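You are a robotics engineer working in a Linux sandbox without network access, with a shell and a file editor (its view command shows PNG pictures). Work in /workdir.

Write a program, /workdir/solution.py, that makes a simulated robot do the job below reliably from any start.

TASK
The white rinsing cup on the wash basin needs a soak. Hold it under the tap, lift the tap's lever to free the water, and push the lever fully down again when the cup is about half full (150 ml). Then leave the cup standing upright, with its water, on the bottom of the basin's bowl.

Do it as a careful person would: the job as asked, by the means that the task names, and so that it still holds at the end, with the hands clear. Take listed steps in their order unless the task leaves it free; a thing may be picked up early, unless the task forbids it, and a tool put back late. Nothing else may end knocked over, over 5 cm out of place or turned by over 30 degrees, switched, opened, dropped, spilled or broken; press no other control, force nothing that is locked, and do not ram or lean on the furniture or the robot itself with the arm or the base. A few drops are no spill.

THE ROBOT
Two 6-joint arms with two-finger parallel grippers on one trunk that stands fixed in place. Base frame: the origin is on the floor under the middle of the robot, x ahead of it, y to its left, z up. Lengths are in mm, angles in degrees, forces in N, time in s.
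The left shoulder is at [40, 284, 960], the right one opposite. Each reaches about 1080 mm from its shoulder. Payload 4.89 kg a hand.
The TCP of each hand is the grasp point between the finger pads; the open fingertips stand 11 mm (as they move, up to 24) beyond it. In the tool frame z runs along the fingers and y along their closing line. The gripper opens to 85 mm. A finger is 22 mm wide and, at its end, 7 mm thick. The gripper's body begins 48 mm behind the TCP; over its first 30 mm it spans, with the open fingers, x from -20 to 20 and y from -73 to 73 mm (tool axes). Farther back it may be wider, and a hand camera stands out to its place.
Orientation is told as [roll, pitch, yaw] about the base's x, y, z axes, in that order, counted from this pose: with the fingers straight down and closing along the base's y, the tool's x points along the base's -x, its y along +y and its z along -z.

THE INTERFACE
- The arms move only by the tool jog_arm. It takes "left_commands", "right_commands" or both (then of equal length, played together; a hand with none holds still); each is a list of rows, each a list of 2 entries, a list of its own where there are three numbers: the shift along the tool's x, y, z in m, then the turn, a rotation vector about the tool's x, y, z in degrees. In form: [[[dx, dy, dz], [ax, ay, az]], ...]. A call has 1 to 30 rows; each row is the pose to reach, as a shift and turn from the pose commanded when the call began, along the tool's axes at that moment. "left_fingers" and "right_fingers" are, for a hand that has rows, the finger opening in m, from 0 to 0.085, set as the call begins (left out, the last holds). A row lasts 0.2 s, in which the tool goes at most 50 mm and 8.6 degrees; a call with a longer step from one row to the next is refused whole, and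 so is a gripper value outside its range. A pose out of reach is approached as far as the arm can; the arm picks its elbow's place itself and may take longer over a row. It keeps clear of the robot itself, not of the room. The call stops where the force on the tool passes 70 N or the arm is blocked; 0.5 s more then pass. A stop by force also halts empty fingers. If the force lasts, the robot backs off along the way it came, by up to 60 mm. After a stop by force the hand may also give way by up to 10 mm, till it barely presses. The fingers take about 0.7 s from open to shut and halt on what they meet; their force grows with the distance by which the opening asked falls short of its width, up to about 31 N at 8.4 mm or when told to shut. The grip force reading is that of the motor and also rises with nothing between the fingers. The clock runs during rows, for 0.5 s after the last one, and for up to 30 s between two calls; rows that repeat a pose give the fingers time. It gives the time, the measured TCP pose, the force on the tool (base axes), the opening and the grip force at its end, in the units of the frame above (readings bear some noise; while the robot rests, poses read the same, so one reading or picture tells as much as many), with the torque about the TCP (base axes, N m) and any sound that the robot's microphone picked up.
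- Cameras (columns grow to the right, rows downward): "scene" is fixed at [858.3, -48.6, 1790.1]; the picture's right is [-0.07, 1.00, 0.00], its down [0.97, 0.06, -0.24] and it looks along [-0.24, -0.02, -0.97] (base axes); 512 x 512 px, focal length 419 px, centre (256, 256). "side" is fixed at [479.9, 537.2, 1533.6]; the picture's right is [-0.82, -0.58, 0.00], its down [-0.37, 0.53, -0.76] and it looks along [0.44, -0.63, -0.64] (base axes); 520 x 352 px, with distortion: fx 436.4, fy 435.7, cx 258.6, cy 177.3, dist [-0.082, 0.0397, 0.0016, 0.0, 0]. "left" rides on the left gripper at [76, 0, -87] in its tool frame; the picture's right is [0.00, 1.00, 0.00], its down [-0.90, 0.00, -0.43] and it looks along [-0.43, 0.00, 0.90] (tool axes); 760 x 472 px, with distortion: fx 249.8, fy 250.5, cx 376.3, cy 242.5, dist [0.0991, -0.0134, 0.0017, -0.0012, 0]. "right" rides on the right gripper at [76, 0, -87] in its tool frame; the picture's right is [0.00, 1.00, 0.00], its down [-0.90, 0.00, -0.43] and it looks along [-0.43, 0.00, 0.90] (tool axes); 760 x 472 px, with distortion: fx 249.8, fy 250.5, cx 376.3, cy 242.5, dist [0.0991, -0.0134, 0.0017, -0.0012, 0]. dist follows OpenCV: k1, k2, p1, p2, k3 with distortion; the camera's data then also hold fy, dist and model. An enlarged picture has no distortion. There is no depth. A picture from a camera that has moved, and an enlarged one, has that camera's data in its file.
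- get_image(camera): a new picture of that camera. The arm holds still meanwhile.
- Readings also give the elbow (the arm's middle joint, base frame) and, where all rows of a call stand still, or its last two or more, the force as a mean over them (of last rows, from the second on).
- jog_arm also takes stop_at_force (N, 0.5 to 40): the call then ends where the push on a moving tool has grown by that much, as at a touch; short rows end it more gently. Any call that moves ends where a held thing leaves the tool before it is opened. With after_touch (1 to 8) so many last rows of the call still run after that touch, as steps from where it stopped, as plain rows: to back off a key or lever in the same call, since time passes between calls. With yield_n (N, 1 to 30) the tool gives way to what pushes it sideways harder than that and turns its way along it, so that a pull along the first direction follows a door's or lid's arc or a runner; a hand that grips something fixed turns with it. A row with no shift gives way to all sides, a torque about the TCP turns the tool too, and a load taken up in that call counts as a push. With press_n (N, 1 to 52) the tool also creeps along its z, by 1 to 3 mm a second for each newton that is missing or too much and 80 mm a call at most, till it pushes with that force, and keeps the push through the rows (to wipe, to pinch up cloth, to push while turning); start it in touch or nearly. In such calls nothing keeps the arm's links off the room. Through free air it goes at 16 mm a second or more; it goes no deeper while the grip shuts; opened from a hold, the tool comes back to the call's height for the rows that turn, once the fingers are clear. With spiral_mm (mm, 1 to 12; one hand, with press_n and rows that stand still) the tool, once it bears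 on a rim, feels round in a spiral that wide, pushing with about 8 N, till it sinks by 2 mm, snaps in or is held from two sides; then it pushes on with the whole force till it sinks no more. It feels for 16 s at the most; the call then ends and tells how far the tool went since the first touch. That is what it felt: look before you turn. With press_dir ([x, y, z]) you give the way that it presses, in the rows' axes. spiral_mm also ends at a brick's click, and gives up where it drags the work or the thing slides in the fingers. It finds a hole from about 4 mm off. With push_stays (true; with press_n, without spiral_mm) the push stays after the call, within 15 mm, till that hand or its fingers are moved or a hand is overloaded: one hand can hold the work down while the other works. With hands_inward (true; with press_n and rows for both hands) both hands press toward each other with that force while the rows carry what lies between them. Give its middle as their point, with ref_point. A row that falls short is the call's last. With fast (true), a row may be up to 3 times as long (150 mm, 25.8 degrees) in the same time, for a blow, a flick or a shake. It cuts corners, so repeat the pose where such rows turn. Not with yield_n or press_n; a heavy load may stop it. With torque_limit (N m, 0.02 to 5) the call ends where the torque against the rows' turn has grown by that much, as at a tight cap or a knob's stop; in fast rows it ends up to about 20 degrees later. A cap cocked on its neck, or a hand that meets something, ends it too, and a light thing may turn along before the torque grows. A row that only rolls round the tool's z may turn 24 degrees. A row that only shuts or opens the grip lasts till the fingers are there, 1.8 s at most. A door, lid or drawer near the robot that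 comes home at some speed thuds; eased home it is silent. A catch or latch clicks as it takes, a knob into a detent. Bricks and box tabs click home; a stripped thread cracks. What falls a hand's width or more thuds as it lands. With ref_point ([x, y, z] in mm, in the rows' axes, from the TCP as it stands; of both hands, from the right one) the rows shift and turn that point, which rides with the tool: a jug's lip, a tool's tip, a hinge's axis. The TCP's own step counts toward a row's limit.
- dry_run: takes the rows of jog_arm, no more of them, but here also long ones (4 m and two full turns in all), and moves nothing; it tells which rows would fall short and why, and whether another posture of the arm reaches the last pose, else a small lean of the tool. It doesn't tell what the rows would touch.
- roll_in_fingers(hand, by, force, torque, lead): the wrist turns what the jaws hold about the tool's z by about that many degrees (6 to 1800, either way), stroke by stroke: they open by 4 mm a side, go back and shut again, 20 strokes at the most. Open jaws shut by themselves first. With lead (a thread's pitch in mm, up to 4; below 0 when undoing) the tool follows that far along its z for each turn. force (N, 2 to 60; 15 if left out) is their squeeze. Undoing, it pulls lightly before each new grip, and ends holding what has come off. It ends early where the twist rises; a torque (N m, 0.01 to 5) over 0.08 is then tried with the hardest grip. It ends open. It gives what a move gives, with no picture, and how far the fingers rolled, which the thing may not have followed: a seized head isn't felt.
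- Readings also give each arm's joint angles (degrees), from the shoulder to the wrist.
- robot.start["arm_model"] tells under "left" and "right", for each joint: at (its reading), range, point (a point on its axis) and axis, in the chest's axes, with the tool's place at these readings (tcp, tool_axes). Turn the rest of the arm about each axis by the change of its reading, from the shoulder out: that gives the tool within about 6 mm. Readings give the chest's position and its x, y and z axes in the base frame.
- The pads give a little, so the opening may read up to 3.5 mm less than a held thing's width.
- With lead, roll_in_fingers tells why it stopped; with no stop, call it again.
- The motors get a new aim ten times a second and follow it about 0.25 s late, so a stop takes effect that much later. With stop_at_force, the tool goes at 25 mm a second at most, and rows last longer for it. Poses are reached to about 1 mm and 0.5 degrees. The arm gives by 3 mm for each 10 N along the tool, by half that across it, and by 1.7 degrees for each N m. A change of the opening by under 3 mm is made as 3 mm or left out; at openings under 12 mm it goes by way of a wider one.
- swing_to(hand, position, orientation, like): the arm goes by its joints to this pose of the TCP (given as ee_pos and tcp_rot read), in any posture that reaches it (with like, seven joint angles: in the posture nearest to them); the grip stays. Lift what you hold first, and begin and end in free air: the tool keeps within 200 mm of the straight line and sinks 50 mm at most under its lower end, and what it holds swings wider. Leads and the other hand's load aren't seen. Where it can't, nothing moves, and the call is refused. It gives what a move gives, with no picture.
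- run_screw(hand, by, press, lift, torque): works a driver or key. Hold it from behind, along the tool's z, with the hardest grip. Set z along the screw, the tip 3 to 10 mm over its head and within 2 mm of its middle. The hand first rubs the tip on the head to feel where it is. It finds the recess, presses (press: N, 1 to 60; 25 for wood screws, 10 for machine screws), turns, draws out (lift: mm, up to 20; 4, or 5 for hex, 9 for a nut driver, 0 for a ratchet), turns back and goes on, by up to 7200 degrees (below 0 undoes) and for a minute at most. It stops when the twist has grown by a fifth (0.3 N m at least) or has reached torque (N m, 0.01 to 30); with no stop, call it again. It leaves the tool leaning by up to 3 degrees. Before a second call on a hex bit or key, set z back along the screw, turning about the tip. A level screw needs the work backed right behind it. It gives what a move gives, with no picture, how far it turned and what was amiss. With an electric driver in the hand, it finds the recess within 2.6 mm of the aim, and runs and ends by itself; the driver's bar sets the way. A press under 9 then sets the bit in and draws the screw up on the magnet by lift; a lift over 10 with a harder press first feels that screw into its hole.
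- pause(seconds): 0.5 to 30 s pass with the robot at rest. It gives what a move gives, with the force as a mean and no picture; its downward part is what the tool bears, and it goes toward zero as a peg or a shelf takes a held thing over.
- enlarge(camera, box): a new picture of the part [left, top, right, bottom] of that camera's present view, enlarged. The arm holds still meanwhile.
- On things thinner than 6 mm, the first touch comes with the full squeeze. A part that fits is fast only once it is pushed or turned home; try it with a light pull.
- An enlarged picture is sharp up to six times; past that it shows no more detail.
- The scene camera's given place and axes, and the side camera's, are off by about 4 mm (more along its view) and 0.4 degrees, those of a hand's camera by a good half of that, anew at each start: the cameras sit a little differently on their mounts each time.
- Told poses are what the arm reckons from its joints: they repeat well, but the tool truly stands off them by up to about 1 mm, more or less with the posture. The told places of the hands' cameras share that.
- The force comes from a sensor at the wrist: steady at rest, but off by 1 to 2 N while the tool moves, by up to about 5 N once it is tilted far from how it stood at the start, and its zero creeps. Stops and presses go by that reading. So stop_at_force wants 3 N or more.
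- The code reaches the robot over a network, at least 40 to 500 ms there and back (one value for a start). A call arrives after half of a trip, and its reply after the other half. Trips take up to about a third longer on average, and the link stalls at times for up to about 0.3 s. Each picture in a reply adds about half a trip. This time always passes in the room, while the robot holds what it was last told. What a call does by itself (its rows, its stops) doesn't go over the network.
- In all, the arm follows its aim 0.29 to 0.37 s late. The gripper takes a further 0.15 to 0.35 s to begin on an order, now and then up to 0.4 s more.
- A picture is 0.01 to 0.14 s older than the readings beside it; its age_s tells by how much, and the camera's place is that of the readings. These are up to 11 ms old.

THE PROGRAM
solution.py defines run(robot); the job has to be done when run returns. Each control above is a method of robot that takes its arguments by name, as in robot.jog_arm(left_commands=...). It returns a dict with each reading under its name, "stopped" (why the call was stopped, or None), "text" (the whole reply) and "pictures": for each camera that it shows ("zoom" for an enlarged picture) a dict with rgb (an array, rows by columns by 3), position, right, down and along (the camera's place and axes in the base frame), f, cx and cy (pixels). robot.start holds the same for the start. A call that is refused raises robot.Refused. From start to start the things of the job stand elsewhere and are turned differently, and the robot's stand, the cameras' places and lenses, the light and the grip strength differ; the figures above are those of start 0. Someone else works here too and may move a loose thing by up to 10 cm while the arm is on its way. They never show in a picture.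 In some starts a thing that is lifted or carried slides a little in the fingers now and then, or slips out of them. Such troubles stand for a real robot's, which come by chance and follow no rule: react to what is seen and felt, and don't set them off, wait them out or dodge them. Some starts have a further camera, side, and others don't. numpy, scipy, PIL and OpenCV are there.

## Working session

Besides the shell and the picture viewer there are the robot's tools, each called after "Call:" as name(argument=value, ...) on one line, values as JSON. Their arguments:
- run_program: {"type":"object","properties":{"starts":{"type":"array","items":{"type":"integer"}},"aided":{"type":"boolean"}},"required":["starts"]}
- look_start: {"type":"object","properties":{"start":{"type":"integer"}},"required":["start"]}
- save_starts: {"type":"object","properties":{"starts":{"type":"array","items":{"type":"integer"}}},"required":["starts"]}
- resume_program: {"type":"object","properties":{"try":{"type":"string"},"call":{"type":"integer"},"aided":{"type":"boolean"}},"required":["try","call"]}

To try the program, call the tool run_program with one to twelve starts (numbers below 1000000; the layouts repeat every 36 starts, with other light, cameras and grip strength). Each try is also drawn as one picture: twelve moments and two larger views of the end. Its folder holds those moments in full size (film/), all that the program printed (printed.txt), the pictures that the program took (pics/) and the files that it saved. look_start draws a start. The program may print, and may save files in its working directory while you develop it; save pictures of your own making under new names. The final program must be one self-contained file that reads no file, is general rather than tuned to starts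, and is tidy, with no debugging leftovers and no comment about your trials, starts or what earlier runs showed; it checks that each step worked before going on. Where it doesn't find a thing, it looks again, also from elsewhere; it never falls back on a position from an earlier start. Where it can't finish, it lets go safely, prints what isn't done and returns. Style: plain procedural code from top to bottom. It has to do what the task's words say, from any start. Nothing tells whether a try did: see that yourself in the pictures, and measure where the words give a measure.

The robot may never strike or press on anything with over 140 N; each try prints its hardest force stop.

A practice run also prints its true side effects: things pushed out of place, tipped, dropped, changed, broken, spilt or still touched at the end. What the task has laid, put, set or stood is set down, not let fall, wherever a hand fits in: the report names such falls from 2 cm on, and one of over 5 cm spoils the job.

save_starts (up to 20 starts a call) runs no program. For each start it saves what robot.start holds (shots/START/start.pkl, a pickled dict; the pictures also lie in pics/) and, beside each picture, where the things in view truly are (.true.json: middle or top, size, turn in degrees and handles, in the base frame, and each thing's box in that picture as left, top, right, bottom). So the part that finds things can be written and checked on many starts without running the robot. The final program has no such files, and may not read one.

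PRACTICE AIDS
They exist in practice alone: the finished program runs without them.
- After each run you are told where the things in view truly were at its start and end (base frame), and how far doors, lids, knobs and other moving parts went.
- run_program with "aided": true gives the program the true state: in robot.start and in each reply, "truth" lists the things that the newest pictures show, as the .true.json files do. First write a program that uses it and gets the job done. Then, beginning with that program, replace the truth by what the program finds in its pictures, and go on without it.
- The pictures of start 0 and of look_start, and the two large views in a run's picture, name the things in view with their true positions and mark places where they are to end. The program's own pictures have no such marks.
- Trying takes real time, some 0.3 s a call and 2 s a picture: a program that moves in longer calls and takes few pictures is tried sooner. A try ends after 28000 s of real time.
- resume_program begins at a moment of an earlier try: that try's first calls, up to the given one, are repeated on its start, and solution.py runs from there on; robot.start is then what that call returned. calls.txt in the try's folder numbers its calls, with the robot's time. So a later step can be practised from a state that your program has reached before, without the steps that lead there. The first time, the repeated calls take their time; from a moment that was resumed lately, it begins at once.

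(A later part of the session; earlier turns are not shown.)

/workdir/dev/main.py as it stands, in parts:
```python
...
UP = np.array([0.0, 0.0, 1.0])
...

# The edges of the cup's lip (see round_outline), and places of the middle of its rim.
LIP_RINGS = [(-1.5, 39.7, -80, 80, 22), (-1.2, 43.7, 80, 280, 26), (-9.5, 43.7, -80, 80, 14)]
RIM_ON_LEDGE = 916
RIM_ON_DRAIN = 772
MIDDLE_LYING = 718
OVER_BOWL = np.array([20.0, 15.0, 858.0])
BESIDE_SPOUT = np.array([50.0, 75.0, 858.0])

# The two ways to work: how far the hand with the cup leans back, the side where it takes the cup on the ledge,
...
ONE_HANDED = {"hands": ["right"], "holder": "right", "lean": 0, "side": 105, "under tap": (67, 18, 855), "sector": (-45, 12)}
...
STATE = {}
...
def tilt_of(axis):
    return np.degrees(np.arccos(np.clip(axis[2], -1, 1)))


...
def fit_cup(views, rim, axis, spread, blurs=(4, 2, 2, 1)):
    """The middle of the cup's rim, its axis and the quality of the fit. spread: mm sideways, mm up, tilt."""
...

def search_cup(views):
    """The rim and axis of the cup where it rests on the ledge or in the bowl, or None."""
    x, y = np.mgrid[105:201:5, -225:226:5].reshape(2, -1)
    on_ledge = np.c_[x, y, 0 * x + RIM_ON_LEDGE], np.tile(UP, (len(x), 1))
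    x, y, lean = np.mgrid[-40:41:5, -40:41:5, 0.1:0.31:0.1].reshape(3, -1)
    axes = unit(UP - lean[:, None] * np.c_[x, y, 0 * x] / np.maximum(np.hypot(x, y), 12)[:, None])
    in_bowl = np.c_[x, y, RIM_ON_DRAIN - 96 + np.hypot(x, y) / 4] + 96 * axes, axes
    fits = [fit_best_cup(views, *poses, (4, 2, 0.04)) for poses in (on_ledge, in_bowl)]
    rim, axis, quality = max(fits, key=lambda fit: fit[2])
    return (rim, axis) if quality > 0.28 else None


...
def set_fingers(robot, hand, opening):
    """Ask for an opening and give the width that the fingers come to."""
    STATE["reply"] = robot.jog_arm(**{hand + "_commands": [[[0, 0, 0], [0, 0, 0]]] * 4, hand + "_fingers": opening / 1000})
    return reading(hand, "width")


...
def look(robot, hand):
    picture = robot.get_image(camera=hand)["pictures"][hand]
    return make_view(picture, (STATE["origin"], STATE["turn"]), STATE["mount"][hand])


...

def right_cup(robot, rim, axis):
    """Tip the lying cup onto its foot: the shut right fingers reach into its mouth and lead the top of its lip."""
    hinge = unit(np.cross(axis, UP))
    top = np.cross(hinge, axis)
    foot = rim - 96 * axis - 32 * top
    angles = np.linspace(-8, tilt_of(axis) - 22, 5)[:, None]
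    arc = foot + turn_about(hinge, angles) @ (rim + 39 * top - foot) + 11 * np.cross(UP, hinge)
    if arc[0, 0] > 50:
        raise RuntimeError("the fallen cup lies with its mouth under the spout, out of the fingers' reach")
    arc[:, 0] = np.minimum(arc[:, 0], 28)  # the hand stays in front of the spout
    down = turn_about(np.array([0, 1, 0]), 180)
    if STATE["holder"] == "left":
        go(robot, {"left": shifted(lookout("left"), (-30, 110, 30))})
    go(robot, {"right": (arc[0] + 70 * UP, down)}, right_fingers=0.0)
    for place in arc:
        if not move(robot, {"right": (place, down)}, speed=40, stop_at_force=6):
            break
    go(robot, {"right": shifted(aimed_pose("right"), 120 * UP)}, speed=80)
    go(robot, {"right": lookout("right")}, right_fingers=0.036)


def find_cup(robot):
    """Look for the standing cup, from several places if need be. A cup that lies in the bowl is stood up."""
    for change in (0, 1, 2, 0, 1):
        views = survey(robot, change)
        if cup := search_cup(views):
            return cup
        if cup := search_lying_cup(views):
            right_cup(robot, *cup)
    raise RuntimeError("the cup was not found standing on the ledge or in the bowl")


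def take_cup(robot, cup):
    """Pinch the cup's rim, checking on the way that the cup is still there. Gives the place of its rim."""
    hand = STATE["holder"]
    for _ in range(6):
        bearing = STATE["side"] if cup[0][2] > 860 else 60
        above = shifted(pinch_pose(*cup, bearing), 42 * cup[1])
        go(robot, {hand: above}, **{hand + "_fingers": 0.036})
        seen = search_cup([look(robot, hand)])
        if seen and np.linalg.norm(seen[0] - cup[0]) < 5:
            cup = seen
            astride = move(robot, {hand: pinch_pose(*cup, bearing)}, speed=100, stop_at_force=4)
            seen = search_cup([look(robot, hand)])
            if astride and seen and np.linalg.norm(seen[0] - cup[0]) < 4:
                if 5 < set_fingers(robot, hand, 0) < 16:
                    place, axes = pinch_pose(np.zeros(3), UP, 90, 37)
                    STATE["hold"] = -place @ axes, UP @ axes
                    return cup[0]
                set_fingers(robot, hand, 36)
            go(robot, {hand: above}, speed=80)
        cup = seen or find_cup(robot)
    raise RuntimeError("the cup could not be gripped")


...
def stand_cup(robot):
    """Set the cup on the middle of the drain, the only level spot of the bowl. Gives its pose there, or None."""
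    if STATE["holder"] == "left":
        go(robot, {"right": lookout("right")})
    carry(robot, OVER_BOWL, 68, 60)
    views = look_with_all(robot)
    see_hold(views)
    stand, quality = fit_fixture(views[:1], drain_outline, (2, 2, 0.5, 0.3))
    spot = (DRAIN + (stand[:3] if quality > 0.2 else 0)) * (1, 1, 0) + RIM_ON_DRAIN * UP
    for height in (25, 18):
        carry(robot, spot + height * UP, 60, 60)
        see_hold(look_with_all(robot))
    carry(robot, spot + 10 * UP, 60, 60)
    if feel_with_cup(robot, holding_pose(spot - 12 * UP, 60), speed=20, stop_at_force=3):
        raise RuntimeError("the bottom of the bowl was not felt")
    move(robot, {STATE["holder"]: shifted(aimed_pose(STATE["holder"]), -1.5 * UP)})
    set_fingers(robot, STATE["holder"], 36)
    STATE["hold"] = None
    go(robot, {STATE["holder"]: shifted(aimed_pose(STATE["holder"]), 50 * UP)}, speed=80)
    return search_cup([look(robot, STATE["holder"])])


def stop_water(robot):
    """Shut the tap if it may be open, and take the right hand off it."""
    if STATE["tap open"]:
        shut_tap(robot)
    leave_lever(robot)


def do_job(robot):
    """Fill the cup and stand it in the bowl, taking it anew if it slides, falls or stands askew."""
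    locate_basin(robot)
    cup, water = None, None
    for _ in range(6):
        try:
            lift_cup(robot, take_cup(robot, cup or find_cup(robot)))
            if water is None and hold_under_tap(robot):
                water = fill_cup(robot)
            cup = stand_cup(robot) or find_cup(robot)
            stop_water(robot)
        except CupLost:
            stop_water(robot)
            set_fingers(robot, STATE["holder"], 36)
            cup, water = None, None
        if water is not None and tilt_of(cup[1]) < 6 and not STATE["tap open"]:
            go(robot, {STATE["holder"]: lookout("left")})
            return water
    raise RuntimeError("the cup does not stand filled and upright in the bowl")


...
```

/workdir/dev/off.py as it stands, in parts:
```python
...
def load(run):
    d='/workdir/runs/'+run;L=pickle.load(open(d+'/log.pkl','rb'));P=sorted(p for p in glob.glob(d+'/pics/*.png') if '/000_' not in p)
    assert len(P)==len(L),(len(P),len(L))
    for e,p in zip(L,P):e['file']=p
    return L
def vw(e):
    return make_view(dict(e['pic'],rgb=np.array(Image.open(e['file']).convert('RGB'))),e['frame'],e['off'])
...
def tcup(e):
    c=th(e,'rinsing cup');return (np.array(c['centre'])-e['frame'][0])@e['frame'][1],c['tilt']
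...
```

Call:
run_program(starts=[0,4,6,7,8,9,16,52], aided=true)

```text
start 0: the program ran to its end; ended at 164 s after 100 calls; force stops 0; side effects: spilled 13 ml or g; tooth cup was dropped, not set down; something was spilt; rinsing cup was let fall 8 cm into its place; picture: runs/041_start0/film.png
truly, at the start (base frame, mm): rinsing cup middle [986.0, 34.0, 868.0], turned 20.0 degrees; wash basin top [805.0, -47.0, 677.0], turned -90.0 degrees; foot spray can cap middle [483.0, -327.0, 745.0], turned -70.0 degrees; hair oil spray spray button middle [437.0, -299.0, 759.0], slid to -0.0 (shut 0.0, open 5.0); face wash bottle pump middle [980.0, -217.0, 1048.0], slid to -0.0 (shut 0.0, open 14.0)
truly, at the end (base frame, mm): rinsing cup middle [805.0, -47.0, 724.0], turned -8.0 degrees; wash basin top [805.0, -47.0, 677.0], turned -90.0 degrees; basin tap lever middle [984.0, -34.0, 914.0], turned to -0.0 degrees (shut 0.0, open 26.0); basin tap heat collar middle [988.0, -43.0, 889.0], turned to -3.8 degrees (shut -45.0, open 45.0); face wash bottle middle [986.0, -214.0, 920.0], turned -58.0 degrees; face wash bottle pump middle [980.0, -217.0, 1048.0], slid to -0.0 (shut 0.0, open 14.0)
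truly, parts that move: hair oil spray spray button slides from 0 (shut) to 5 (open) mm: -0 at the start, -0 to -0 on the way, -0 at the end; face wash bottle pump slides from 0 (shut) to 14 (open) mm: -0 at the start, -0 to -0 on the way, -0 at the end; basin tap lever turns from 0 (shut) to 26 (open) degrees: -0 at the start, -0 to 6.1 on the way, -0 at the end; basin tap heat collar turns from -45 (shut) to 45 (open) degrees: 0 at the start, -3.8 to 0 on the way, -3.8 at the end
drop ('pour', 3)
Done: the tap is shut and the cup stands in the bowl with about 155 ml.

start 4: the program ran to its end; ended at 173 s after 119 calls; force stops 0; side effects: spilled 24 ml or g; tooth cup was dropped, not set down; something was spilt; rinsing cup was let fall 6 cm into its place; picture: runs/041_start4/film.png
truly, at the start (base frame, mm): rinsing cup middle [998.0, 167.0, 868.0], turned -86.0 degrees; wash basin top [805.0, 3.0, 677.0], turned -90.0 degrees; hair oil spray spray button middle [437.0, -249.0, 759.0], slid to -0.0 (shut 0.0, open 5.0); foot spray can cap middle [483.0, -277.0, 745.0], turned -70.0 degrees; body spray can cap middle [410.0, -284.0, 713.0], turned 105.0 degrees; sheen spray can cap middle [300.0, -279.0, 735.0], turned 155.0 degrees; face mist bottle spray button middle [545.0, -412.0, 724.0], slid to -0.0 (shut 0.0, open 5.0)
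truly, at the end (base frame, mm): rinsing cup middle [805.0, 3.0, 724.0], turned -132.0 degrees; wash basin top [805.0, 3.0, 677.0], turned -90.0 degrees; basin tap lever middle [984.0, 16.0, 914.0], turned to 0.0 degrees (shut 0.0, open 26.0); basin tap heat collar middle [988.0, 7.0, 889.0], turned to -2.4 degrees (shut -45.0, open 45.0); face wash bottle middle [986.0, -164.0, 920.0], turned -58.0 degrees; face wash bottle pump middle [980.0, -167.0, 1048.0], slid to -0.0 (shut 0.0, open 14.0)
truly, parts that move: hair oil spray spray button slides from 0 (shut) to 5 (open) mm: -0 at the start, -0 to -0 on the way, -0 at the end; face mist bottle spray button slides from 0 (shut) to 5 (open) mm: -0 at the start, -0 to -0 on the way, -0 at the end; basin tap lever turns from 0 (shut) to 26 (open) degrees: -0 at the start, -0 to 5.2 on the way, 0 at the end; basin tap heat collar turns from -45 (shut) to 45 (open) degrees: 0 at the start, -2.4 to 0.1 on the way, -2.4 at the end; face wash bottle pump slides from 0 (shut) to 14 (open) mm: -0 at the start, -0 to -0 on the way, -0 at the end; basin stop valve turns from 0 (shut) to 90 (open) degrees: 90 at the start, 90 to 90 on the way, 90 at the end
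drop ('stand_cup', 1)
Done: the tap is shut and the cup stands in the bowl with about 149 ml.

start 6: the program ran to its end; ended at 203 s after 106 calls; force stops 0; side effects: spilled 6 ml or g; tooth cup was dropped, not set down; something was spilt; rinsing cup was let fall 6 cm into its place; picture: runs/041_start6/film.png
truly, at the start (base frame, mm): rinsing cup middle [977.0, 74.0, 868.0], turned -74.0 degrees; wash basin top [805.0, -97.0, 677.0], turned -90.0 degrees; hair oil spray spray button middle [438.0, -349.0, 759.0], slid to -0.0 (shut 0.0, open 5.0); foot spray can cap middle [483.0, -377.0, 745.0], turned -70.0 degrees; body spray can cap middle [410.0, -384.0, 713.0], turned 105.0 degrees; sheen spray can cap middle [301.0, -379.0, 735.0], turned 155.0 degrees; talc spray can cap middle [461.0, -459.0, 696.0], turned -90.0 degrees; face mist bottle spray button middle [545.0, -512.0, 724.0], slid to -0.0 (shut 0.0, open 5.0); toothbrush middle [545.0, -401.0, 664.0], turned 165.0 degrees; toothbrush middle [514.0, -414.0, 664.0], turned -123.0 degrees
truly, at the end (base frame, mm): rinsing cup middle [805.0, -96.0, 724.0], turned -64.0 degrees; wash basin top [805.0, -97.0, 677.0], turned -90.0 degrees; basin tap lever middle [984.0, -84.0, 914.0], turned to -0.0 degrees (shut 0.0, open 26.0); basin tap heat collar middle [988.0, -93.0, 889.0], turned to -4.2 degrees (shut -45.0, open 45.0); face wash bottle middle [986.0, -264.0, 920.0], turned -58.0 degrees; face wash bottle pump middle [980.0, -267.0, 1048.0], slid to -0.0 (shut 0.0, open 14.0)
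truly, parts that move: hair oil spray spray button slides from 0 (shut) to 5 (open) mm: -0 at the start, -0 to -0 on the way, -0 at the end; face mist bottle spray button slides from 0 (shut) to 5 (open) mm: -0 at the start, -0 to -0 on the way, -0 at the end; basin tap lever turns from 0 (shut) to 26 (open) degrees: -0 at the start, -0 to 5.9 on the way, -0 at the end; basin tap heat collar turns from -45 (shut) to 45 (open) degrees: 0 at the start, -4.2 to 0 on the way, -4.2 at the end; face wash bottle pump slides from 0 (shut) to 14 (open) mm: -0 at the start, -0 to -0 on the way, -0 at the end; basin stop valve turns from 0 (shut) to 90 (open) degrees: 90 at the start, 90 to 90 on the way, 90 at the end
drop ('pour', 2)
Done: the tap is shut and the cup stands in the bowl with about 135 ml.

start 7: the program ran to its end; ended at 162 s after 92 calls; force stops 0; side effects: none; picture: runs/041_start7/film.png
truly, at the start (base frame, mm): rinsing cup middle [999.0, 52.0, 868.0], turned -156.0 degrees; wash basin top [805.0, -47.0, 677.0], turned -90.0 degrees; face wash bottle pump middle [980.0, -217.0, 1048.0], slid to -0.0 (shut 0.0, open 14.0); foot spray can cap middle [483.0, -327.0, 745.0], turned -70.0 degrees; hair oil spray spray button middle [437.0, -299.0, 759.0], slid to -0.0 (shut 0.0, open 5.0); face wash bottle middle [986.0, -214.0, 920.0], turned -58.0 degrees; face mist bottle spray button middle [545.0, -462.0, 724.0], slid to -0.0 (shut 0.0, open 5.0)
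truly, at the end (base frame, mm): rinsing cup middle [805.0, -48.0, 724.0], turned 167.0 degrees; wash basin top [805.0, -47.0, 677.0], turned -90.0 degrees; basin tap lever middle [984.0, -34.0, 914.0], turned to -0.0 degrees (shut 0.0, open 26.0); basin tap heat collar middle [988.0, -43.0, 889.0], turned to -3.4 degrees (shut -45.0, open 45.0); face wash bottle middle [986.0, -214.0, 920.0], turned -58.0 degrees; face wash bottle pump middle [980.0, -217.0, 1048.0], slid to -0.0 (shut 0.0, open 14.0)
truly, parts that move: face wash bottle pump slides from 0 (shut) to 14 (open) mm: -0 at the start, -0 to -0 on the way, -0 at the end; hair oil spray spray button slides from 0 (shut) to 5 (open) mm: -0 at the start, -0 to -0 on the way, -0 at the end; face mist bottle spray button slides from 0 (shut) to 5 (open) mm: -0 at the start, -0 to -0 on the way, -0 at the end; basin tap lever turns from 0 (shut) to 26 (open) degrees: -0 at the start, -0 to 5.2 on the way, -0 at the end; basin tap heat collar turns from -45 (shut) to 45 (open) degrees: 0 at the start, -3.4 to 0 on the way, -3.4 at the end
drop ('stand_cup', 2)
Done: the tap is shut and the cup stands in the bowl with about 147 ml.

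start 8: the program ran to its end; ended at 231 s after 124 calls; force stops 0; side effects: spilled 5 ml or g; tooth cup was dropped, not set down; rinsing cup was let fall 5 cm into its place; picture: runs/041_start8/film.png
truly, at the start (base frame, mm): rinsing cup middle [1000.0, 75.0, 868.0], turned 8.0 degrees; wash basin top [805.0, -47.0, 677.0], turned -90.0 degrees; hair oil spray spray button middle [437.0, -299.0, 759.0], slid to -0.0 (shut 0.0, open 5.0); foot spray can cap middle [483.0, -327.0, 745.0], turned -70.0 degrees; body spray can cap middle [410.0, -334.0, 713.0], turned 105.0 degrees
truly, at the end (base frame, mm): rinsing cup middle [805.0, -47.0, 724.0], turned -140.0 degrees; wash basin top [805.0, -47.0, 677.0], turned -90.0 degrees; basin tap lever middle [984.0, -34.0, 914.0], turned to -0.0 degrees (shut 0.0, open 26.0); basin tap heat collar middle [988.0, -43.0, 889.0], turned to -3.2 degrees (shut -45.0, open 45.0); face wash bottle middle [986.0, -214.0, 920.0], turned -58.0 degrees; face wash bottle pump middle [980.0, -217.0, 1048.0], slid to -0.0 (shut 0.0, open 14.0)
truly, parts that move: hair oil spray spray button slides from 0 (shut) to 5 (open) mm: -0 at the start, -0 to -0 on the way, -0 at the end; basin tap lever turns from 0 (shut) to 26 (open) degrees: -0 at the start, -0 to 5.8 on the way, -0 at the end; basin tap heat collar turns from -45 (shut) to 45 (open) degrees: 0 at the start, -3.2 to 0 on the way, -3.2 at the end; face wash bottle pump slides from 0 (shut) to 14 (open) mm: -0 at the start, -0 to -0 on the way, -0 at the end
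drop ('stand_cup', 1)
Done: the tap is shut and the cup stands in the bowl with about 140 ml.

start 9: the program ran to its end; ended at 152 s after 106 calls; force stops 0; side effects: spilled 11 ml or g; tooth cup was dropped, not set down; something was spilt; rinsing cup was let fall 6 cm into its place; picture: runs/041_start9/film.png
truly, at the start (base frame, mm): rinsing cup middle [995.0, 77.0, 868.0], turned 96.0 degrees; wash basin top [805.0, -97.0, 677.0], turned -90.0 degrees; foot spray can cap middle [483.0, -377.0, 745.0], turned -70.0 degrees; hair oil spray spray button middle [437.0, -349.0, 759.0], slid to -0.0 (shut 0.0, open 5.0); face wash bottle pump middle [980.0, -267.0, 1048.0], slid to -0.0 (shut 0.0, open 14.0); face wash bottle middle [986.0, -264.0, 920.0], turned -58.0 degrees; face mist bottle spray button middle [545.0, -512.0, 724.0], slid to -0.0 (shut 0.0, open 5.0); body spray can cap middle [410.0, -384.0, 713.0], turned 105.0 degrees; toothbrush middle [545.0, -402.0, 664.0], turned 165.0 degrees; toothbrush middle [565.0, -426.0, 664.0], turned 94.0 degrees; talc spray can cap middle [461.0, -459.0, 696.0], turned -90.0 degrees; toothbrush middle [514.0, -414.0, 664.0], turned -123.0 degrees; toothbrush middle [548.0, -454.0, 664.0], turned 22.0 degrees; toothbrush middle [516.0, -446.0, 664.0], turned -50.0 degrees
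truly, at the end (base frame, mm): rinsing cup middle [804.0, -127.0, 727.0], turned -17.0 degrees; wash basin top [805.0, -97.0, 677.0], turned -90.0 degrees; basin tap lever middle [984.0, -84.0, 914.0], turned to -0.0 degrees (shut 0.0, open 26.0); basin tap heat collar middle [988.0, -93.0, 889.0], turned to -2.4 degrees (shut -45.0, open 45.0); face wash bottle middle [986.0, -264.0, 920.0], turned -58.0 degrees; face wash bottle pump middle [980.0, -267.0, 1048.0], slid to -0.0 (shut 0.0, open 14.0)
truly, parts that move: hair oil spray spray button slides from 0 (shut) to 5 (open) mm: -0 at the start, -0 to -0 on the way, -0 at the end; face wash bottle pump slides from 0 (shut) to 14 (open) mm: -0 at the start, -0 to -0 on the way, -0 at the end; face mist bottle spray button slides from 0 (shut) to 5 (open) mm: -0 at the start, -0 to -0 on the way, -0 at the end; basin tap lever turns from 0 (shut) to 26 (open) degrees: -0 at the start, -0 to 5.3 on the way, -0 at the end; basin tap heat collar turns from -45 (shut) to 45 (open) degrees: 0 at the start, -2.4 to 0.2 on the way, -2.4 at the end; basin stop valve turns from 0 (shut) to 90 (open) degrees: 90 at the start, 90 to 90 on the way, 90 at the end
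drop ('pour', 3)
Not done: the cup could not be gripped.

start 16: the program ran to its end; ended at 186 s after 98 calls; force stops 0; side effects: spilled 7 ml or g; tooth cup was dropped, not set down; rinsing cup was let fall 5 cm into its place; picture: runs/041_start16/film.png
truly, at the start (base frame, mm): rinsing cup middle [678.0, -706.0, 868.0], turned -82.0 degrees; wash basin top [501.0, -638.0, 677.0], turned -135.0 degrees
truly, at the end (base frame, mm): rinsing cup middle [500.0, -637.0, 724.0], turned -109.0 degrees; wash basin top [501.0, -638.0, 677.0], turned -135.0 degrees; basin tap lever middle [638.0, -755.0, 914.0], turned to -0.0 degrees (shut 0.0, open 26.0); basin tap heat collar middle [633.0, -764.0, 889.0], turned to 5.7 degrees (shut -45.0, open 45.0); face wash bottle middle [510.0, -883.0, 920.0], turned -103.0 degrees; face wash bottle pump middle [504.0, -881.0, 1048.0], slid to -0.0 (shut 0.0, open 14.0)
truly, parts that move: basin tap lever turns from 0 (shut) to 26 (open) degrees: -0 at the start, -0 to 5.6 on the way, -0 at the end; basin tap heat collar turns from -45 (shut) to 45 (open) degrees: -0 at the start, -0 to 5.7 on the way, 5.7 at the end; face wash bottle pump slides from 0 (shut) to 14 (open) mm: -0 at the start, -0 to -0 on the way, -0 at the end
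drop ('pour', 5)
Done: the tap is shut and the cup stands in the bowl with about 149 ml.

start 52: the program ran to its end; ended at 253 s after 112 calls; force stops 0; side effects: tooth cup was dropped, not set down; rinsing cup was let fall 7 cm into its place; picture: runs/041_start52/film.png
truly, at the start (base frame, mm): rinsing cup middle [678.0, -706.0, 868.0], turned -82.0 degrees; wash basin top [501.0, -638.0, 677.0], turned -135.0 degrees
truly, at the end (base frame, mm): rinsing cup middle [499.0, -638.0, 724.0], turned -140.0 degrees; wash basin top [501.0, -638.0, 677.0], turned -135.0 degrees; basin tap lever middle [638.0, -755.0, 914.0], turned to -0.0 degrees (shut 0.0, open 26.0); basin tap heat collar middle [633.0, -764.0, 889.0], turned to 3.8 degrees (shut -45.0, open 45.0); face wash bottle middle [510.0, -883.0, 920.0], turned -103.0 degrees; face wash bottle pump middle [504.0, -881.0, 1048.0], slid to -0.0 (shut 0.0, open 14.0)
truly, parts that move: basin tap lever turns from 0 (shut) to 26 (open) degrees: -0 at the start, -0 to 6.1 on the way, -0 at the end; basin tap heat collar turns from -45 (shut) to 45 (open) degrees: -0 at the start, -0 to 3.8 on the way, 3.8 at the end; face wash bottle pump slides from 0 (shut) to 14 (open) mm: -0 at the start, -0 to -0 on the way, -0 at the end; basin stop valve turns from 0 (shut) to 90 (open) degrees: 90 at the start, 90 to 90 on the way, 90 at the end
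drop ('pour', 5)
Done: the tap is shut and the cup stands in the bowl with about 149 ml.
```

```bash
cd /workdir; for s in 0 4 6 7 8 9 16 52; do echo "-- $s"; awk '/== right_cup/{f=1} /== take_cup/{if(f)exit} f' runs/041_start$s/debug.txt | grep -v fit_cup | sed 's/ lever.*collar [-0-9.]*//' | cut -c1-130 | awk 'NR>3 && NR<11'; done | head -70; echo; awk '/== right_cup/{f=1} f' runs/041_start9/debug.txt | sed 's/ lever.*collar [-0-9.]*//' | grep -v 'q [-0]*\.[01]' | cut -c1-170 | sed -n 12,36p
```

```text
-- 0
-- 4
-- 6
#46 t93.1 jog R [-73.4, 58.0, 764.0] F[0.2, 0.6, 0.4] w0.0 cup ([-24.0, 33.0, 721.0], 69) 
#47 t95.6 jog R [-52.8, 47.4, 779.6] F[0.8, 0.5, 0.0] w0.0 cup ([-20.0, 31.0, 723.0], 64) 
#48 t98.2 jog R [-29.1, 34.9, 788.3] F[-0.1, 0.2, 0.0] w0.0 cup ([-9.0, 25.0, 727.0], 50) 
#49 t100.7 jog R [-4.1, 22.7, 791.1] F[-0.2, 0.1, -0.5] w0.0 cup ([4.0, 20.0, 730.0], 37) 
#50 t103.3 jog R [20.8, 9.8, 788.1] F[-2.1, -0.2, 0.1] w0.0 cup ([19.0, 3.0, 728.0], 16) 
#51 t106.8 jog R [20.9, 9.4, 908.0] F[-0.3, 0.7, -0.1] w0.0 cup ([19.0, 3.0, 728.0], 16) 
#52 t109.6 jog R [32.7, -48.4, 968.8] F[-0.7, 0.4, 0.2] w35.9 cup ([19.0, 3.0, 728.0], 16) 
-- 7
-- 8
#59 t109.2 jog R [-53.2, 40.5, 756.9] F[-0.1, -0.1, 1.3] w0.0 cup ([-5.0, 0.0, 717.0], 78) 
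#60 t112.0 jog R [-34.1, 24.5, 777.1] F[-0.1, 0.5, 0.4] w0.0 cup ([0.0, -5.0, 722.0], 69) 
#61 t114.7 jog R [-11.5, 6.1, 790.3] F[-1.3, 0.2, 0.9] w0.0 cup ([10.0, -14.0, 729.0], 54) 
#62 t117.4 jog R [13.1, -14.3, 795.4] F[-0.1, 0.7, 0.9] w0.0 cup ([17.0, -21.0, 731.0], 34) 
#63 t119.8 jog R [27.4, -34.1, 791.7] F[-0.7, 0.3, 0.9] w0.0 cup ([21.0, -25.0, 730.0], 16) 
#64 t123.3 jog R [27.3, -34.3, 911.0] F[-0.4, 0.0, 0.6] w0.0 cup ([18.0, -20.0, 729.0], 21) 
#65 t126.1 jog R [32.3, -47.5, 968.8] F[-1.5, -0.6, -0.6] w36.1 cup ([18.0, -20.0, 729.0], 21) 
-- 9
#49 t73.2 jog R [1.9, 74.6, 764.2] F[0.0, -0.4, 0.2] w0.0 cup ([-5.0, 17.0, 716.0], 77) 
#50 t75.5 jog R [-1.4, 51.2, 780.5] F[-0.5, 0.2, 0.2] w0.0 cup ([-6.0, 7.0, 719.0], 73) 
#51 t77.6 jog R [-4.3, 23.8, 790.7] F[-0.2, 0.2, 0.5] w0.0 cup ([-7.0, -6.0, 727.0], 58) 
#52 t79.8 jog R [-7.3, -4.8, 794.2] F[-0.2, -0.3, 0.0] w0.0 cup ([-8.0, -20.0, 731.0], 44) 
#53 t81.9 jog R [-10.9, -33.9, 790.6] F[0.0, -0.1, -0.2] w0.0 cup ([-1.0, -30.0, 727.0], 14) 
#54 t85.0 jog R [-11.0, -33.8, 910.5] F[-0.2, -0.4, 0.0] w0.0 cup ([-1.0, -30.0, 727.0], 14) 
#55 t87.4 jog R [32.6, -47.8, 969.1] F[-1.4, 0.1, -1.2] w36.1 cup ([-1.0, -30.0, 727.0], 14) 
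-- 16
-- 52
#47 t125.4 jog R [-23.0, 9.5, 773.2] F[-0.2, 0.5, -0.7] w0.0 cup ([26.9, -7.1, 732.0], 81) 
#48 t128.2 jog R [8.2, -0.8, 792.5] F[0.0, 1.3, -0.4] w0.0 cup ([41.7, -12.0, 744.0], 61) 
#49 t130.0 jog R [19.2, -7.7, 798.1] F[-0.1, 0.2, -0.1] w0.0 cup ([46.7, -15.6, 746.0], 55) STOP stopped in row 5 (right hand): th
#50 t133.3 jog R [19.9, -7.8, 917.7] F[0.3, 0.5, -0.7] w0.0 cup ([8.5, 0.0, 721.0], 88) 
#51 t135.8 jog R [34.2, -47.9, 968.4] F[0.4, 0.5, -0.5] w36.1 cup ([8.5, 0.0, 721.0], 88) 
#52 t137.2 jog R [21.8, -48.2, 973.4] F[0.2, 0.4, -0.1] w36.1 cup ([8.5, 0.0, 721.0], 88) 
#54 t140.8 jog R [19.1, 141.9, 984.1] F[-0.4, 0.8, 0.2] w36.1 cup ([8.5, 0.0, 721.0], 88) 

    fit_cup n2 rim [144.06  11.71 919.19] tilt 3.9 q 0.20 0.15s
    fit_cup n2 rim [  0.06 -19.27 773.99] tilt 13.8 q 0.62 err [ 0.06  1.05 -0.33] true tilt 14 0.11s
== take_cup
#59 t92.3 jog L [16.4, 27.5, 800.6] F[1.5, 1.7, 1.1] w36.4 cup ([-1.0, -30.0, 727.0], 14) 
    fit_cup n1 rim [ 199.06 -113.38  912.77] tilt 2.1 q 0.24 err [201.39 -82.61 137.09] true tilt 14 0.08s
    fit_cup n1 rim [  0.47 -20.28 772.84] tilt 13.1 q 0.39 err [ 0.41  0.62 -1.61] true tilt 14 0.07s
#61 t95.2 jog L [15.9, 16.9, 759.0] F[1.4, 1.6, 0.3] w36.4 cup ([-1.0, -30.0, 727.0], 14) 
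    fit_cup n1 rim [-19.22  -6.46 779.97] tilt 11.7 q 0.23 err [-26.78  20.52   5.26] true tilt 14 0.06s
#63 t97.4 jog L [16.0, 27.7, 800.6] F[2.3, 1.5, -0.3] w36.4 cup ([-1.0, -30.0, 727.0], 14) 
== find_cup
#64 t99.5 jog L [40.8, 139.4, 971.1] F[0.7, 1.6, 0.4] w36.4 R [32.9, -48.0, 969.6] F[-1.6, -0.1, -1.2] w36.1 cup ([-1.0, -30.0, 727.0], 14) 
    fit_cup n2 rim [ -0.04 -19.5  772.82] tilt 13.6 q 0.58 err [-0.25  1.   -1.54] true tilt 14 0.12s
#67 t102.7 jog L [16.4, 27.8, 799.6] F[2.1, 2.1, 0.5] w36.4 cup ([-1.0, -30.0, 727.0], 14) 
    fit_cup n1 rim [  1.1  -20.36 772.72] tilt 13.4 q 0.42 err [ 0.82  0.34 -1.68] true tilt 14 0.10s
#69 t105.6 jog L [16.8, 16.4, 758.5] F[1.6, 1.4, 0.7] w36.4 cup ([-1.0, -30.0, 727.0], 14) 
    fit_cup n1 rim [-10.16  -8.2  779.02] tilt 13.0 q 0.26 err [-18.27  17.68   4.53] true tilt 14 0.06s
#71 t107.6 jog L [16.8, 27.9, 799.5] F[1.5, 1.2, -1.0] w36.4 cup ([-1.0, -30.0, 727.0], 14) 
== find_cup
#72 t109.8 jog L [40.4, 139.6, 971.1] F[0.6, 1.2, 1.0] w36.4 R [32.9, -48.0, 969.6] F[-1.4, -0.2, -1.0] w36.1 cup ([-1.0, -30.0, 727.0], 14) 
    fit_cup n2 rim [  0.01 -19.62 772.91] tilt 13.8 q 0.62 err [-0.31  0.73 -1.41] true tilt 14 0.12s
#75 t113.1 jog L [16.4, 27.5, 799.2] F[2.1, 2.2, 0.8] w36.4 cup ([-1.0, -30.0, 727.0], 14) 
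    fit_cup n1 rim [163.54 -70.87 912.57] tilt 1.2 q 0.20 0.09s
    fit_cup n1 rim [  1.91 -20.04 772.29] tilt 13.7 q 0.43 err [ 1.28  0.46 -2.05] true tilt 14 0.06s
#77 t116.0 jog L [17.7, 17.2, 758.0] F[1.8, 1.2, 0.5] w36.4 cup ([-1.0, -30.0, 727.0], 14) 
    fit_cup n1 rim [-10.71 -12.67 779.22] tilt 12.3 q 0.24 err [-18.41  13.55   4.62] true tilt 14 0.09s
```

```bash
cd /workdir/dev; python3 - <<'E'
s=open('main.py').read()
def rep(a,b,n=1):
    global s
    assert s.count(a)==n,a
    s=s.replace(a,b)
rep('''def search_cup(views):
    """The rim and axis of the cup where it rests on the ledge or in the bowl, or None."""''','''def search_cup(views, expected=None):
    """The rim and axis of the cup where it stands on the ledge or in the bowl, or None."""''')
rep('''    rim, axis, quality = max(fits, key=lambda fit: fit[2])
    return (rim, axis) if quality > 0.28 else None
''','''    if expected:
        fits.append(fit_cup(views, *expected, (3, 2, 0.04)))
    rim, axis, quality = max(fits, key=lambda fit: fit[2])
    return (rim, axis) if quality > 0.28 else None
''')
rep("seen = search_cup([look(robot, hand)])","seen = search_cup([look(robot, hand)], cup)",2)
open('main.py','w').write(s)
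E
python3 - <<'E'
from off import *
for r in('041_start9','041_start6','041_start8','041_start0'):
  L=load(r);cup=None
  for e in L:
    if e['step']=='take_cup':
        c,t=tcup(e);v=vw(e);a=search_cup([v]);b=search_cup([v],cup) if cup else a
        print(r,e['n'],t,a and (a[0]-48*a[1]-c).round(1),b and (b[0]-48*b[1]-c).round(1),b and fit_cup([v],*b,(3,2,.04))[2].round(2));cup=b
    else: cup=None
E
cat > x7.py <<'E'


def locate_basin(robot):
    STATE.update(ONE_HANDED, origin=FRAME[0], turn=FRAME[1], mount={"right": MOUNT}, lifts=1)
    STATE["tap open"] = True
    stop_water(robot)
    set_fingers(robot, "right", 36)
E
python3 - <<'E'
import pickle
e=pickle.load(open('../runs/039_start484/log.pkl','rb'))[-1]
open('x7.py','a').write(f"FRAME=np.array({e['frame'][0].tolist()}),np.array({e['frame'][1].tolist()})\nMOUNT=np.array({e['off'].tolist()})\n")
E
cat main.py x7.py > ../solution.py
```

```text
041_start9 8 0 [-0.1  1.  -0.8] [-0.1  1.  -0.8] 0.65
041_start9 10 0 [ 0.2  1.  -1.2] [ 0.1  1.  -1.1] 0.62
041_start9 60 14 [ 0.5  0.5 -1.7] [ 0.5  0.5 -1.7] 0.48
041_start9 62 14 None [ 1.2  0.5 -1.7] 0.56
041_start9 68 14 [ 0.9  0.3 -1.8] [ 0.9  0.3 -1.8] 0.51
041_start9 70 14 None [ 1.3  0.5 -1.4] 0.54
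041_start9 76 14 [ 1.1  0.5 -2. ] [ 1.1  0.5 -2. ] 0.51
041_start9 78 14 None [ 1.2  0.5 -1.7] 0.53
041_start9 84 14 [ 0.8  0.6 -1.9] [ 0.8  0.6 -1.9] 0.5
041_start9 86 14 None [ 1.4  0.5 -1.6] 0.55
041_start9 92 14 [ 0.8  0.6 -1.8] [ 0.8  0.6 -1.8] 0.51
041_start9 94 14 None [ 1.3  0.4 -1.4] 0.52
041_start9 100 14 [ 0.8  0.2 -2.1] [ 0.8  0.2 -2.1] 0.54
041_start9 102 14 None [ 1.1  0.2 -1.3] 0.54
041_start6 8 3 [-0.3 -0.5  0. ] [-0.3 -0.5  0. ] 0.59
041_start6 10 3 [-0.  -0.5  0.3] [-0.  -0.5  0.4] 0.57
041_start6 57 16 [-0.9 -0.1 -0.4] [-0.9 -0.1 -0.4] 0.57
041_start6 59 16 [-0.2 -0.1  0. ] [-0.4  0.  -0. ] 0.5
041_start8 8 0 [-0.9 -0.1  0.9] [-0.9 -0.1  0.9] 0.69
041_start8 10 0 [-0.6 -0.2  1.4] [-0.5 -0.3  1.3] 0.63
041_start8 70 21 [ 0.1 -0.3 -1. ] [ 0.1 -0.3 -1. ] 0.55
041_start8 72 21 [-0.5 -0.1  0.4] [-0.5 -0.1  0.4] 0.58
041_start8 75 21 [-0.1 -0.5 -0.5] [-0.2 -0.5 -0.4] 0.59
041_start8 77 21 [-0.5  0.2  0.1] [-0.5  0.3  0. ] 0.59
041_start0 8 0 [-1.   0.2  0. ] [-1.   0.2  0. ] 0.62
041_start0 10 0 [-0.   0.  -0.5] [-0.1  0.1 -0.4] 0.6
041_start0 48 18 [-0.7  0.7 -0.4] [-0.7  0.7 -0.4] 0.59
041_start0 50 18 [-0.3  0.4 -0.1] [-0.4  0.5 -0.2] 0.59
```

Call:
resume_program(try="039_start484", call=78)

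```text
start 484: the program ran to its end; ended at 322 s after 82 calls; force stops 0; side effects: spilled 6 ml or g; picture: runs/042_start484/film.png
truly, at the start (base frame, mm): rinsing cup middle [678.0, -706.0, 868.0], turned -82.0 degrees; wash basin top [501.0, -638.0, 677.0], turned -135.0 degrees; hair oil spray spray button middle [63.0, -555.0, 759.0], slid to -0.0 (shut 0.0, open 5.0)
truly, at the end (base frame, mm): rinsing cup middle [500.0, -637.0, 724.0], turned 99.0 degrees; wash basin top [501.0, -638.0, 677.0], turned -135.0 degrees; basin tap lever middle [638.0, -755.0, 914.0], turned to -0.0 degrees (shut 0.0, open 26.0); basin tap heat collar middle [633.0, -764.0, 889.0], turned to 7.2 degrees (shut -45.0, open 45.0); face wash bottle middle [510.0, -883.0, 920.0], turned -103.0 degrees; face wash bottle pump middle [504.0, -881.0, 1048.0], slid to -0.0 (shut 0.0, open 14.0)
truly, parts that move: hair oil spray spray button slides from 0 (shut) to 5 (open) mm: -0 at the start, -0 to -0 on the way, -0 at the end; basin tap lever turns from 0 (shut) to 26 (open) degrees: -0 at the start, -0 to 6.2 on the way, -0 at the end; basin tap heat collar turns from -45 (shut) to 45 (open) degrees: -0 at the start, -0 to 7.2 on the way, 7.2 at the end; face wash bottle pump slides from 0 (shut) to 14 (open) mm: -0 at the start, -0 to -0 on the way, -0 at the end; basin stop valve turns from 0 (shut) to 90 (open) degrees: 90 at the start, 90 to 90 on the way, 90 at the end
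Done: the tap is shut and the cup stands in the bowl with about 153 ml.
```

View /workdir/runs/042_start484/film.png

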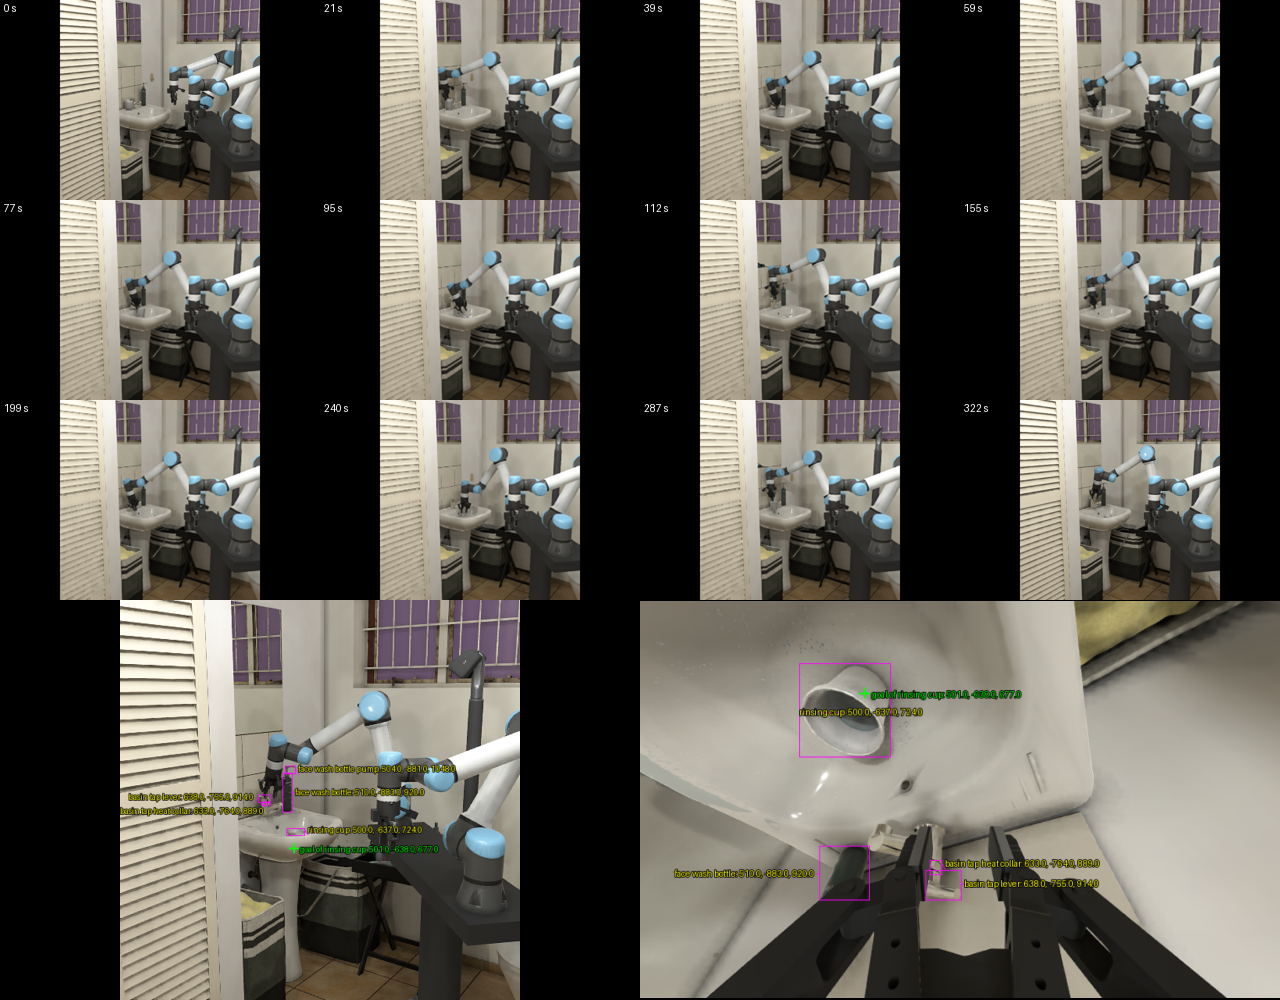

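```bash
cd /workdir; cp dev/main.py solution.py; cp dev/main.py dev/main_v7.py; awk '/== right_cup/{f=1} f' runs/041_start52/debug.txt | grep -v fit_cup | sed 's/ lever.*collar [-0-9.]*//' | cut -c1-130 | sed -n 1,40p
```

```text
== right_cup
#45 t118.5 jog R [-45.5, 17.1, 814.7] F[0.4, 0.0, -0.2] w0.0 cup ([17.0, -2.8, 721.0], 94) 
#46 t122.7 jog R [-46.6, 17.4, 744.3] F[0.5, 0.1, -0.1] w0.0 cup ([17.0, -2.8, 721.0], 95) 
#47 t125.4 jog R [-23.0, 9.5, 773.2] F[-0.2, 0.5, -0.7] w0.0 cup ([26.9, -7.1, 732.0], 81) 
#48 t128.2 jog R [8.2, -0.8, 792.5] F[0.0, 1.3, -0.4] w0.0 cup ([41.7, -12.0, 744.0], 61) 
#49 t130.0 jog R [19.2, -7.7, 798.1] F[-0.1, 0.2, -0.1] w0.0 cup ([46.7, -15.6, 746.0], 55) STOP stopped in row 5 (right hand): th
#50 t133.3 jog R [19.9, -7.8, 917.7] F[0.3, 0.5, -0.7] w0.0 cup ([8.5, 0.0, 721.0], 88) 
#51 t135.8 jog R [34.2, -47.9, 968.4] F[0.4, 0.5, -0.5] w36.1 cup ([8.5, 0.0, 721.0], 88) 
#52 t137.2 jog R [21.8, -48.2, 973.4] F[0.2, 0.4, -0.1] w36.1 cup ([8.5, 0.0, 721.0], 88) 
#54 t140.8 jog R [19.1, 141.9, 984.1] F[-0.4, 0.8, 0.2] w36.1 cup ([8.5, 0.0, 721.0], 88) 
== right_cup
#56 t146.4 jog R [-58.2, 19.4, 813.6] F[0.7, 1.0, 0.7] w0.0 cup ([8.5, 0.0, 721.0], 88) 
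#57 t150.6 jog R [-58.9, 19.5, 743.6] F[-0.2, -0.1, 0.3] w0.0 cup ([8.5, 0.0, 721.0], 88) 
#58 t153.4 jog R [-35.4, 12.1, 772.6] F[-0.4, 0.6, 0.0] w0.0 cup ([14.1, -1.4, 727.0], 79) 
#59 t156.1 jog R [-3.4, 3.6, 792.6] F[-0.4, 0.6, 0.1] w0.0 cup ([29.0, -6.4, 738.0], 60) 
#60 t158.3 jog R [17.6, -3.3, 798.8] F[0.0, 1.2, -0.1] w0.0 cup ([38.9, -9.2, 742.0], 49) STOP stopped in row 6 (right hand): the 
#61 t161.6 jog R [17.9, -4.0, 918.2] F[0.1, 0.2, -0.2] w0.0 cup ([1.4, -4.2, 724.0], 6) 
#62 t164.1 jog R [33.3, -48.9, 968.1] F[0.6, 1.0, -0.2] w36.1 cup ([1.4, -4.2, 724.0], 6) 
#63 t166.1 jog R [7.7, -52.1, 980.1] F[-0.4, 0.6, 0.3] w36.1 cup ([1.4, -4.2, 724.0], 6) 
#65 t169.7 jog R [-5.7, 145.7, 1001.1] F[-0.5, 0.6, 0.9] w36.1 cup ([1.4, -4.2, 724.0], 6) 
== take_cup
#67 t173.2 jog R [14.7, 40.5, 804.5] F[-0.6, 0.7, 1.5] w36.1 cup ([1.4, -4.2, 724.0], 6) 
#69 t176.3 jog R [16.8, 39.0, 767.0] F[-0.7, 0.7, 0.5] w36.1 cup ([1.4, -4.2, 724.0], 6) 
#71 t179.2 jog R [17.0, 38.9, 766.9] F[-0.6, -0.3, 1.8] w8.4 cup ([0.0, -1.4, 725.0], 7) 
== lift_cup
#72 t181.1 jog R [14.9, 36.9, 797.6] F[-0.3, 0.0, -0.2] w8.4 cup ([-5.7, -0.0, 754.0], 2) 
#73 t183.1 jog R [35.3, 51.8, 852.6] F[-0.8, 0.2, -0.2] w8.4 cup ([19.8, 12.7, 809.0], 2) 
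== hold_under_tap
#75 t185.7 jog R [83.0, 54.5, 850.2] F[-0.2, 0.7, 0.4] w8.4 cup ([67.9, 17.0, 805.0], 0) 
== fill_cup
    water_in 0 0.02s
== pour
#78 t191.5 jog R [95.5, 87.3, 861.4] F[-0.4, 0.7, -1.1] w8.4 cup ([56.6, 100.4, 817.0], 0) 
#79 t194.0 jog R [98.2, 78.9, 877.6] F[0.4, 2.3, -2.7] w8.4 cup ([59.4, 91.9, 833.0], 0) 
#80 t195.2 jog R [95.3, 87.1, 860.8] F[0.0, -0.1, -0.3] w8.4 cup ([56.6, 100.4, 816.0], 0) 
#81 t200.1 jog R [82.6, 53.8, 849.8] F[0.2, 0.9, -0.4] w8.4 cup ([67.9, 17.0, 805.0], 1) 
    water_in 28 0.02s
#83 t201.9 pau L [-783.0, 555.4, 957.2] F[0.4, 0.4, 0.0] w85.1 R [82.6, 53.8, 849.8] F[0.2, 0.8, -0.4] w8.4 cup ([67.9, 17.0, 805.
    water_in 56 0.02s
#85 t203.8 pau L [-783.0, 555.4, 957.2] F[0.4, 0.3, -0.1] w85.1 R [82.6, 53.8, 849.7] F[0.0, 0.8, -0.9] w8.4 cup ([67.9, 17.0, 805
```

```bash
cd /workdir/dev; python3 - <<'E'
s=open('main.py').read()
def rep(a,b,n=1):
    global s
    assert s.count(a)==n,a
    s=s.replace(a,b)
rep('''            cup = stand_cup(robot) or find_cup(robot)
''','''            cup = stand_cup(robot)
''')
rep('''            cup, water = None, None
        if water is not None and tilt_of(cup[1]) < 6 and not STATE["tap open"]:
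''','''            cup = None
        if cup is None:
            water = None
        elif water is not None and tilt_of(cup[1]) < 6 and not STATE["tap open"]:
''')
rep('''    return search_cup([look(robot, STATE["holder"])])
''','''    return search_cup([look(robot, STATE["holder"])], (spot, UP))
''')
rep('''# The edges of the cup's lip (see round_outline), and places of the middle of its rim.
''','''# The edges of the cup's lip (see round_outline), the height of its middle when it lies in the bowl,
# and places of the middle of its rim.
''')
rep('''RIM_ON_LEDGE = 916
RIM_ON_DRAIN = 772
MIDDLE_LYING = 718
''','''MIDDLE_LYING = 718
RIM_ON_LEDGE = 916
RIM_ON_DRAIN = 772
''')
rep('''def right_cup(robot, rim, axis):''','''def tip_cup_up(robot, rim, axis):''')
rep('''            right_cup(robot, *cup)''','''            tip_cup_up(robot, *cup)''')
open('main.py','w').write(s)
E
sed -i 's/right_cup/tip_cup_up/' wrap.py; cp main.py ../solution.py; cp main.py main_v8.py; python3 -m pyflakes main.py 2>&1 | head; awk 'length>125' main.py; sed -n '/^def tip_cup_up/,/^def take_cup/p;/^def do_job/,/^def let_go/p' main.py
```

```text
python3.13: No module named pyflakes
    for a, b, radius in (((120, 4, 878), (89, 3.7, 890), 13.5), (NOZZLE, NOZZLE + 15 * UP, 10), (NOZZLE, NOZZLE - 70 * UP, 5)):
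def tip_cup_up(robot, rim, axis):
    """Tip the lying cup onto its foot: the shut right fingers reach into its mouth and lead the top of its lip."""
    hinge = unit(np.cross(axis, UP))
    top = np.cross(hinge, axis)
    foot = rim - 96 * axis - 32 * top
    angles = np.linspace(-8, tilt_of(axis) - 22, 5)[:, None]
    arc = foot + turn_about(hinge, angles) @ (rim + 39 * top - foot) + 11 * np.cross(UP, hinge)
    if arc[0, 0] > 50:
        raise RuntimeError("the fallen cup lies with its mouth under the spout, out of the fingers' reach")
    arc[:, 0] = np.minimum(arc[:, 0], 28)  # the hand stays in front of the spout
    down = turn_about(np.array([0, 1, 0]), 180)
    if STATE["holder"] == "left":
        go(robot, {"left": shifted(lookout("left"), (-30, 110, 30))})
    go(robot, {"right": (arc[0] + 70 * UP, down)}, right_fingers=0.0)
    for place in arc:
        if not move(robot, {"right": (place, down)}, speed=40, stop_at_force=6):
            break
    go(robot, {"right": shifted(aimed_pose("right"), 120 * UP)}, speed=80)
    go(robot, {"right": lookout("right")}, right_fingers=0.036)


def find_cup(robot):
    """Look for the standing cup, from several places if need be. A cup that lies in the bowl is stood up."""
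    for change in (0, 1, 2, 0, 1):
        views = survey(robot, change)
        if cup := search_cup(views):
            return cup
        if cup := search_lying_cup(views):
            tip_cup_up(robot, *cup)
    raise RuntimeError("the cup was not found standing on the ledge or in the bowl")


def take_cup(robot, cup):
def do_job(robot):
    """Fill the cup and stand it in the bowl, taking it anew if it slides, falls or stands askew."""
    locate_basin(robot)
    cup, water = None, None
    for _ in range(6):
        try:
            lift_cup(robot, take_cup(robot, cup or find_cup(robot)))
            if water is None and hold_under_tap(robot):
                water = fill_cup(robot)
            cup = stand_cup(robot)
            stop_water(robot)
        except CupLost:
            stop_water(robot)
            set_fingers(robot, STATE["holder"], 36)
            cup = None
        if cup is None:
            water = None
        elif water is not None and tilt_of(cup[1]) < 6 and not STATE["tap open"]:
            go(robot, {STATE["holder"]: lookout("left")})
            return water
    raise RuntimeError("the cup does not stand filled and upright in the bowl")


def let_go(robot):
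```

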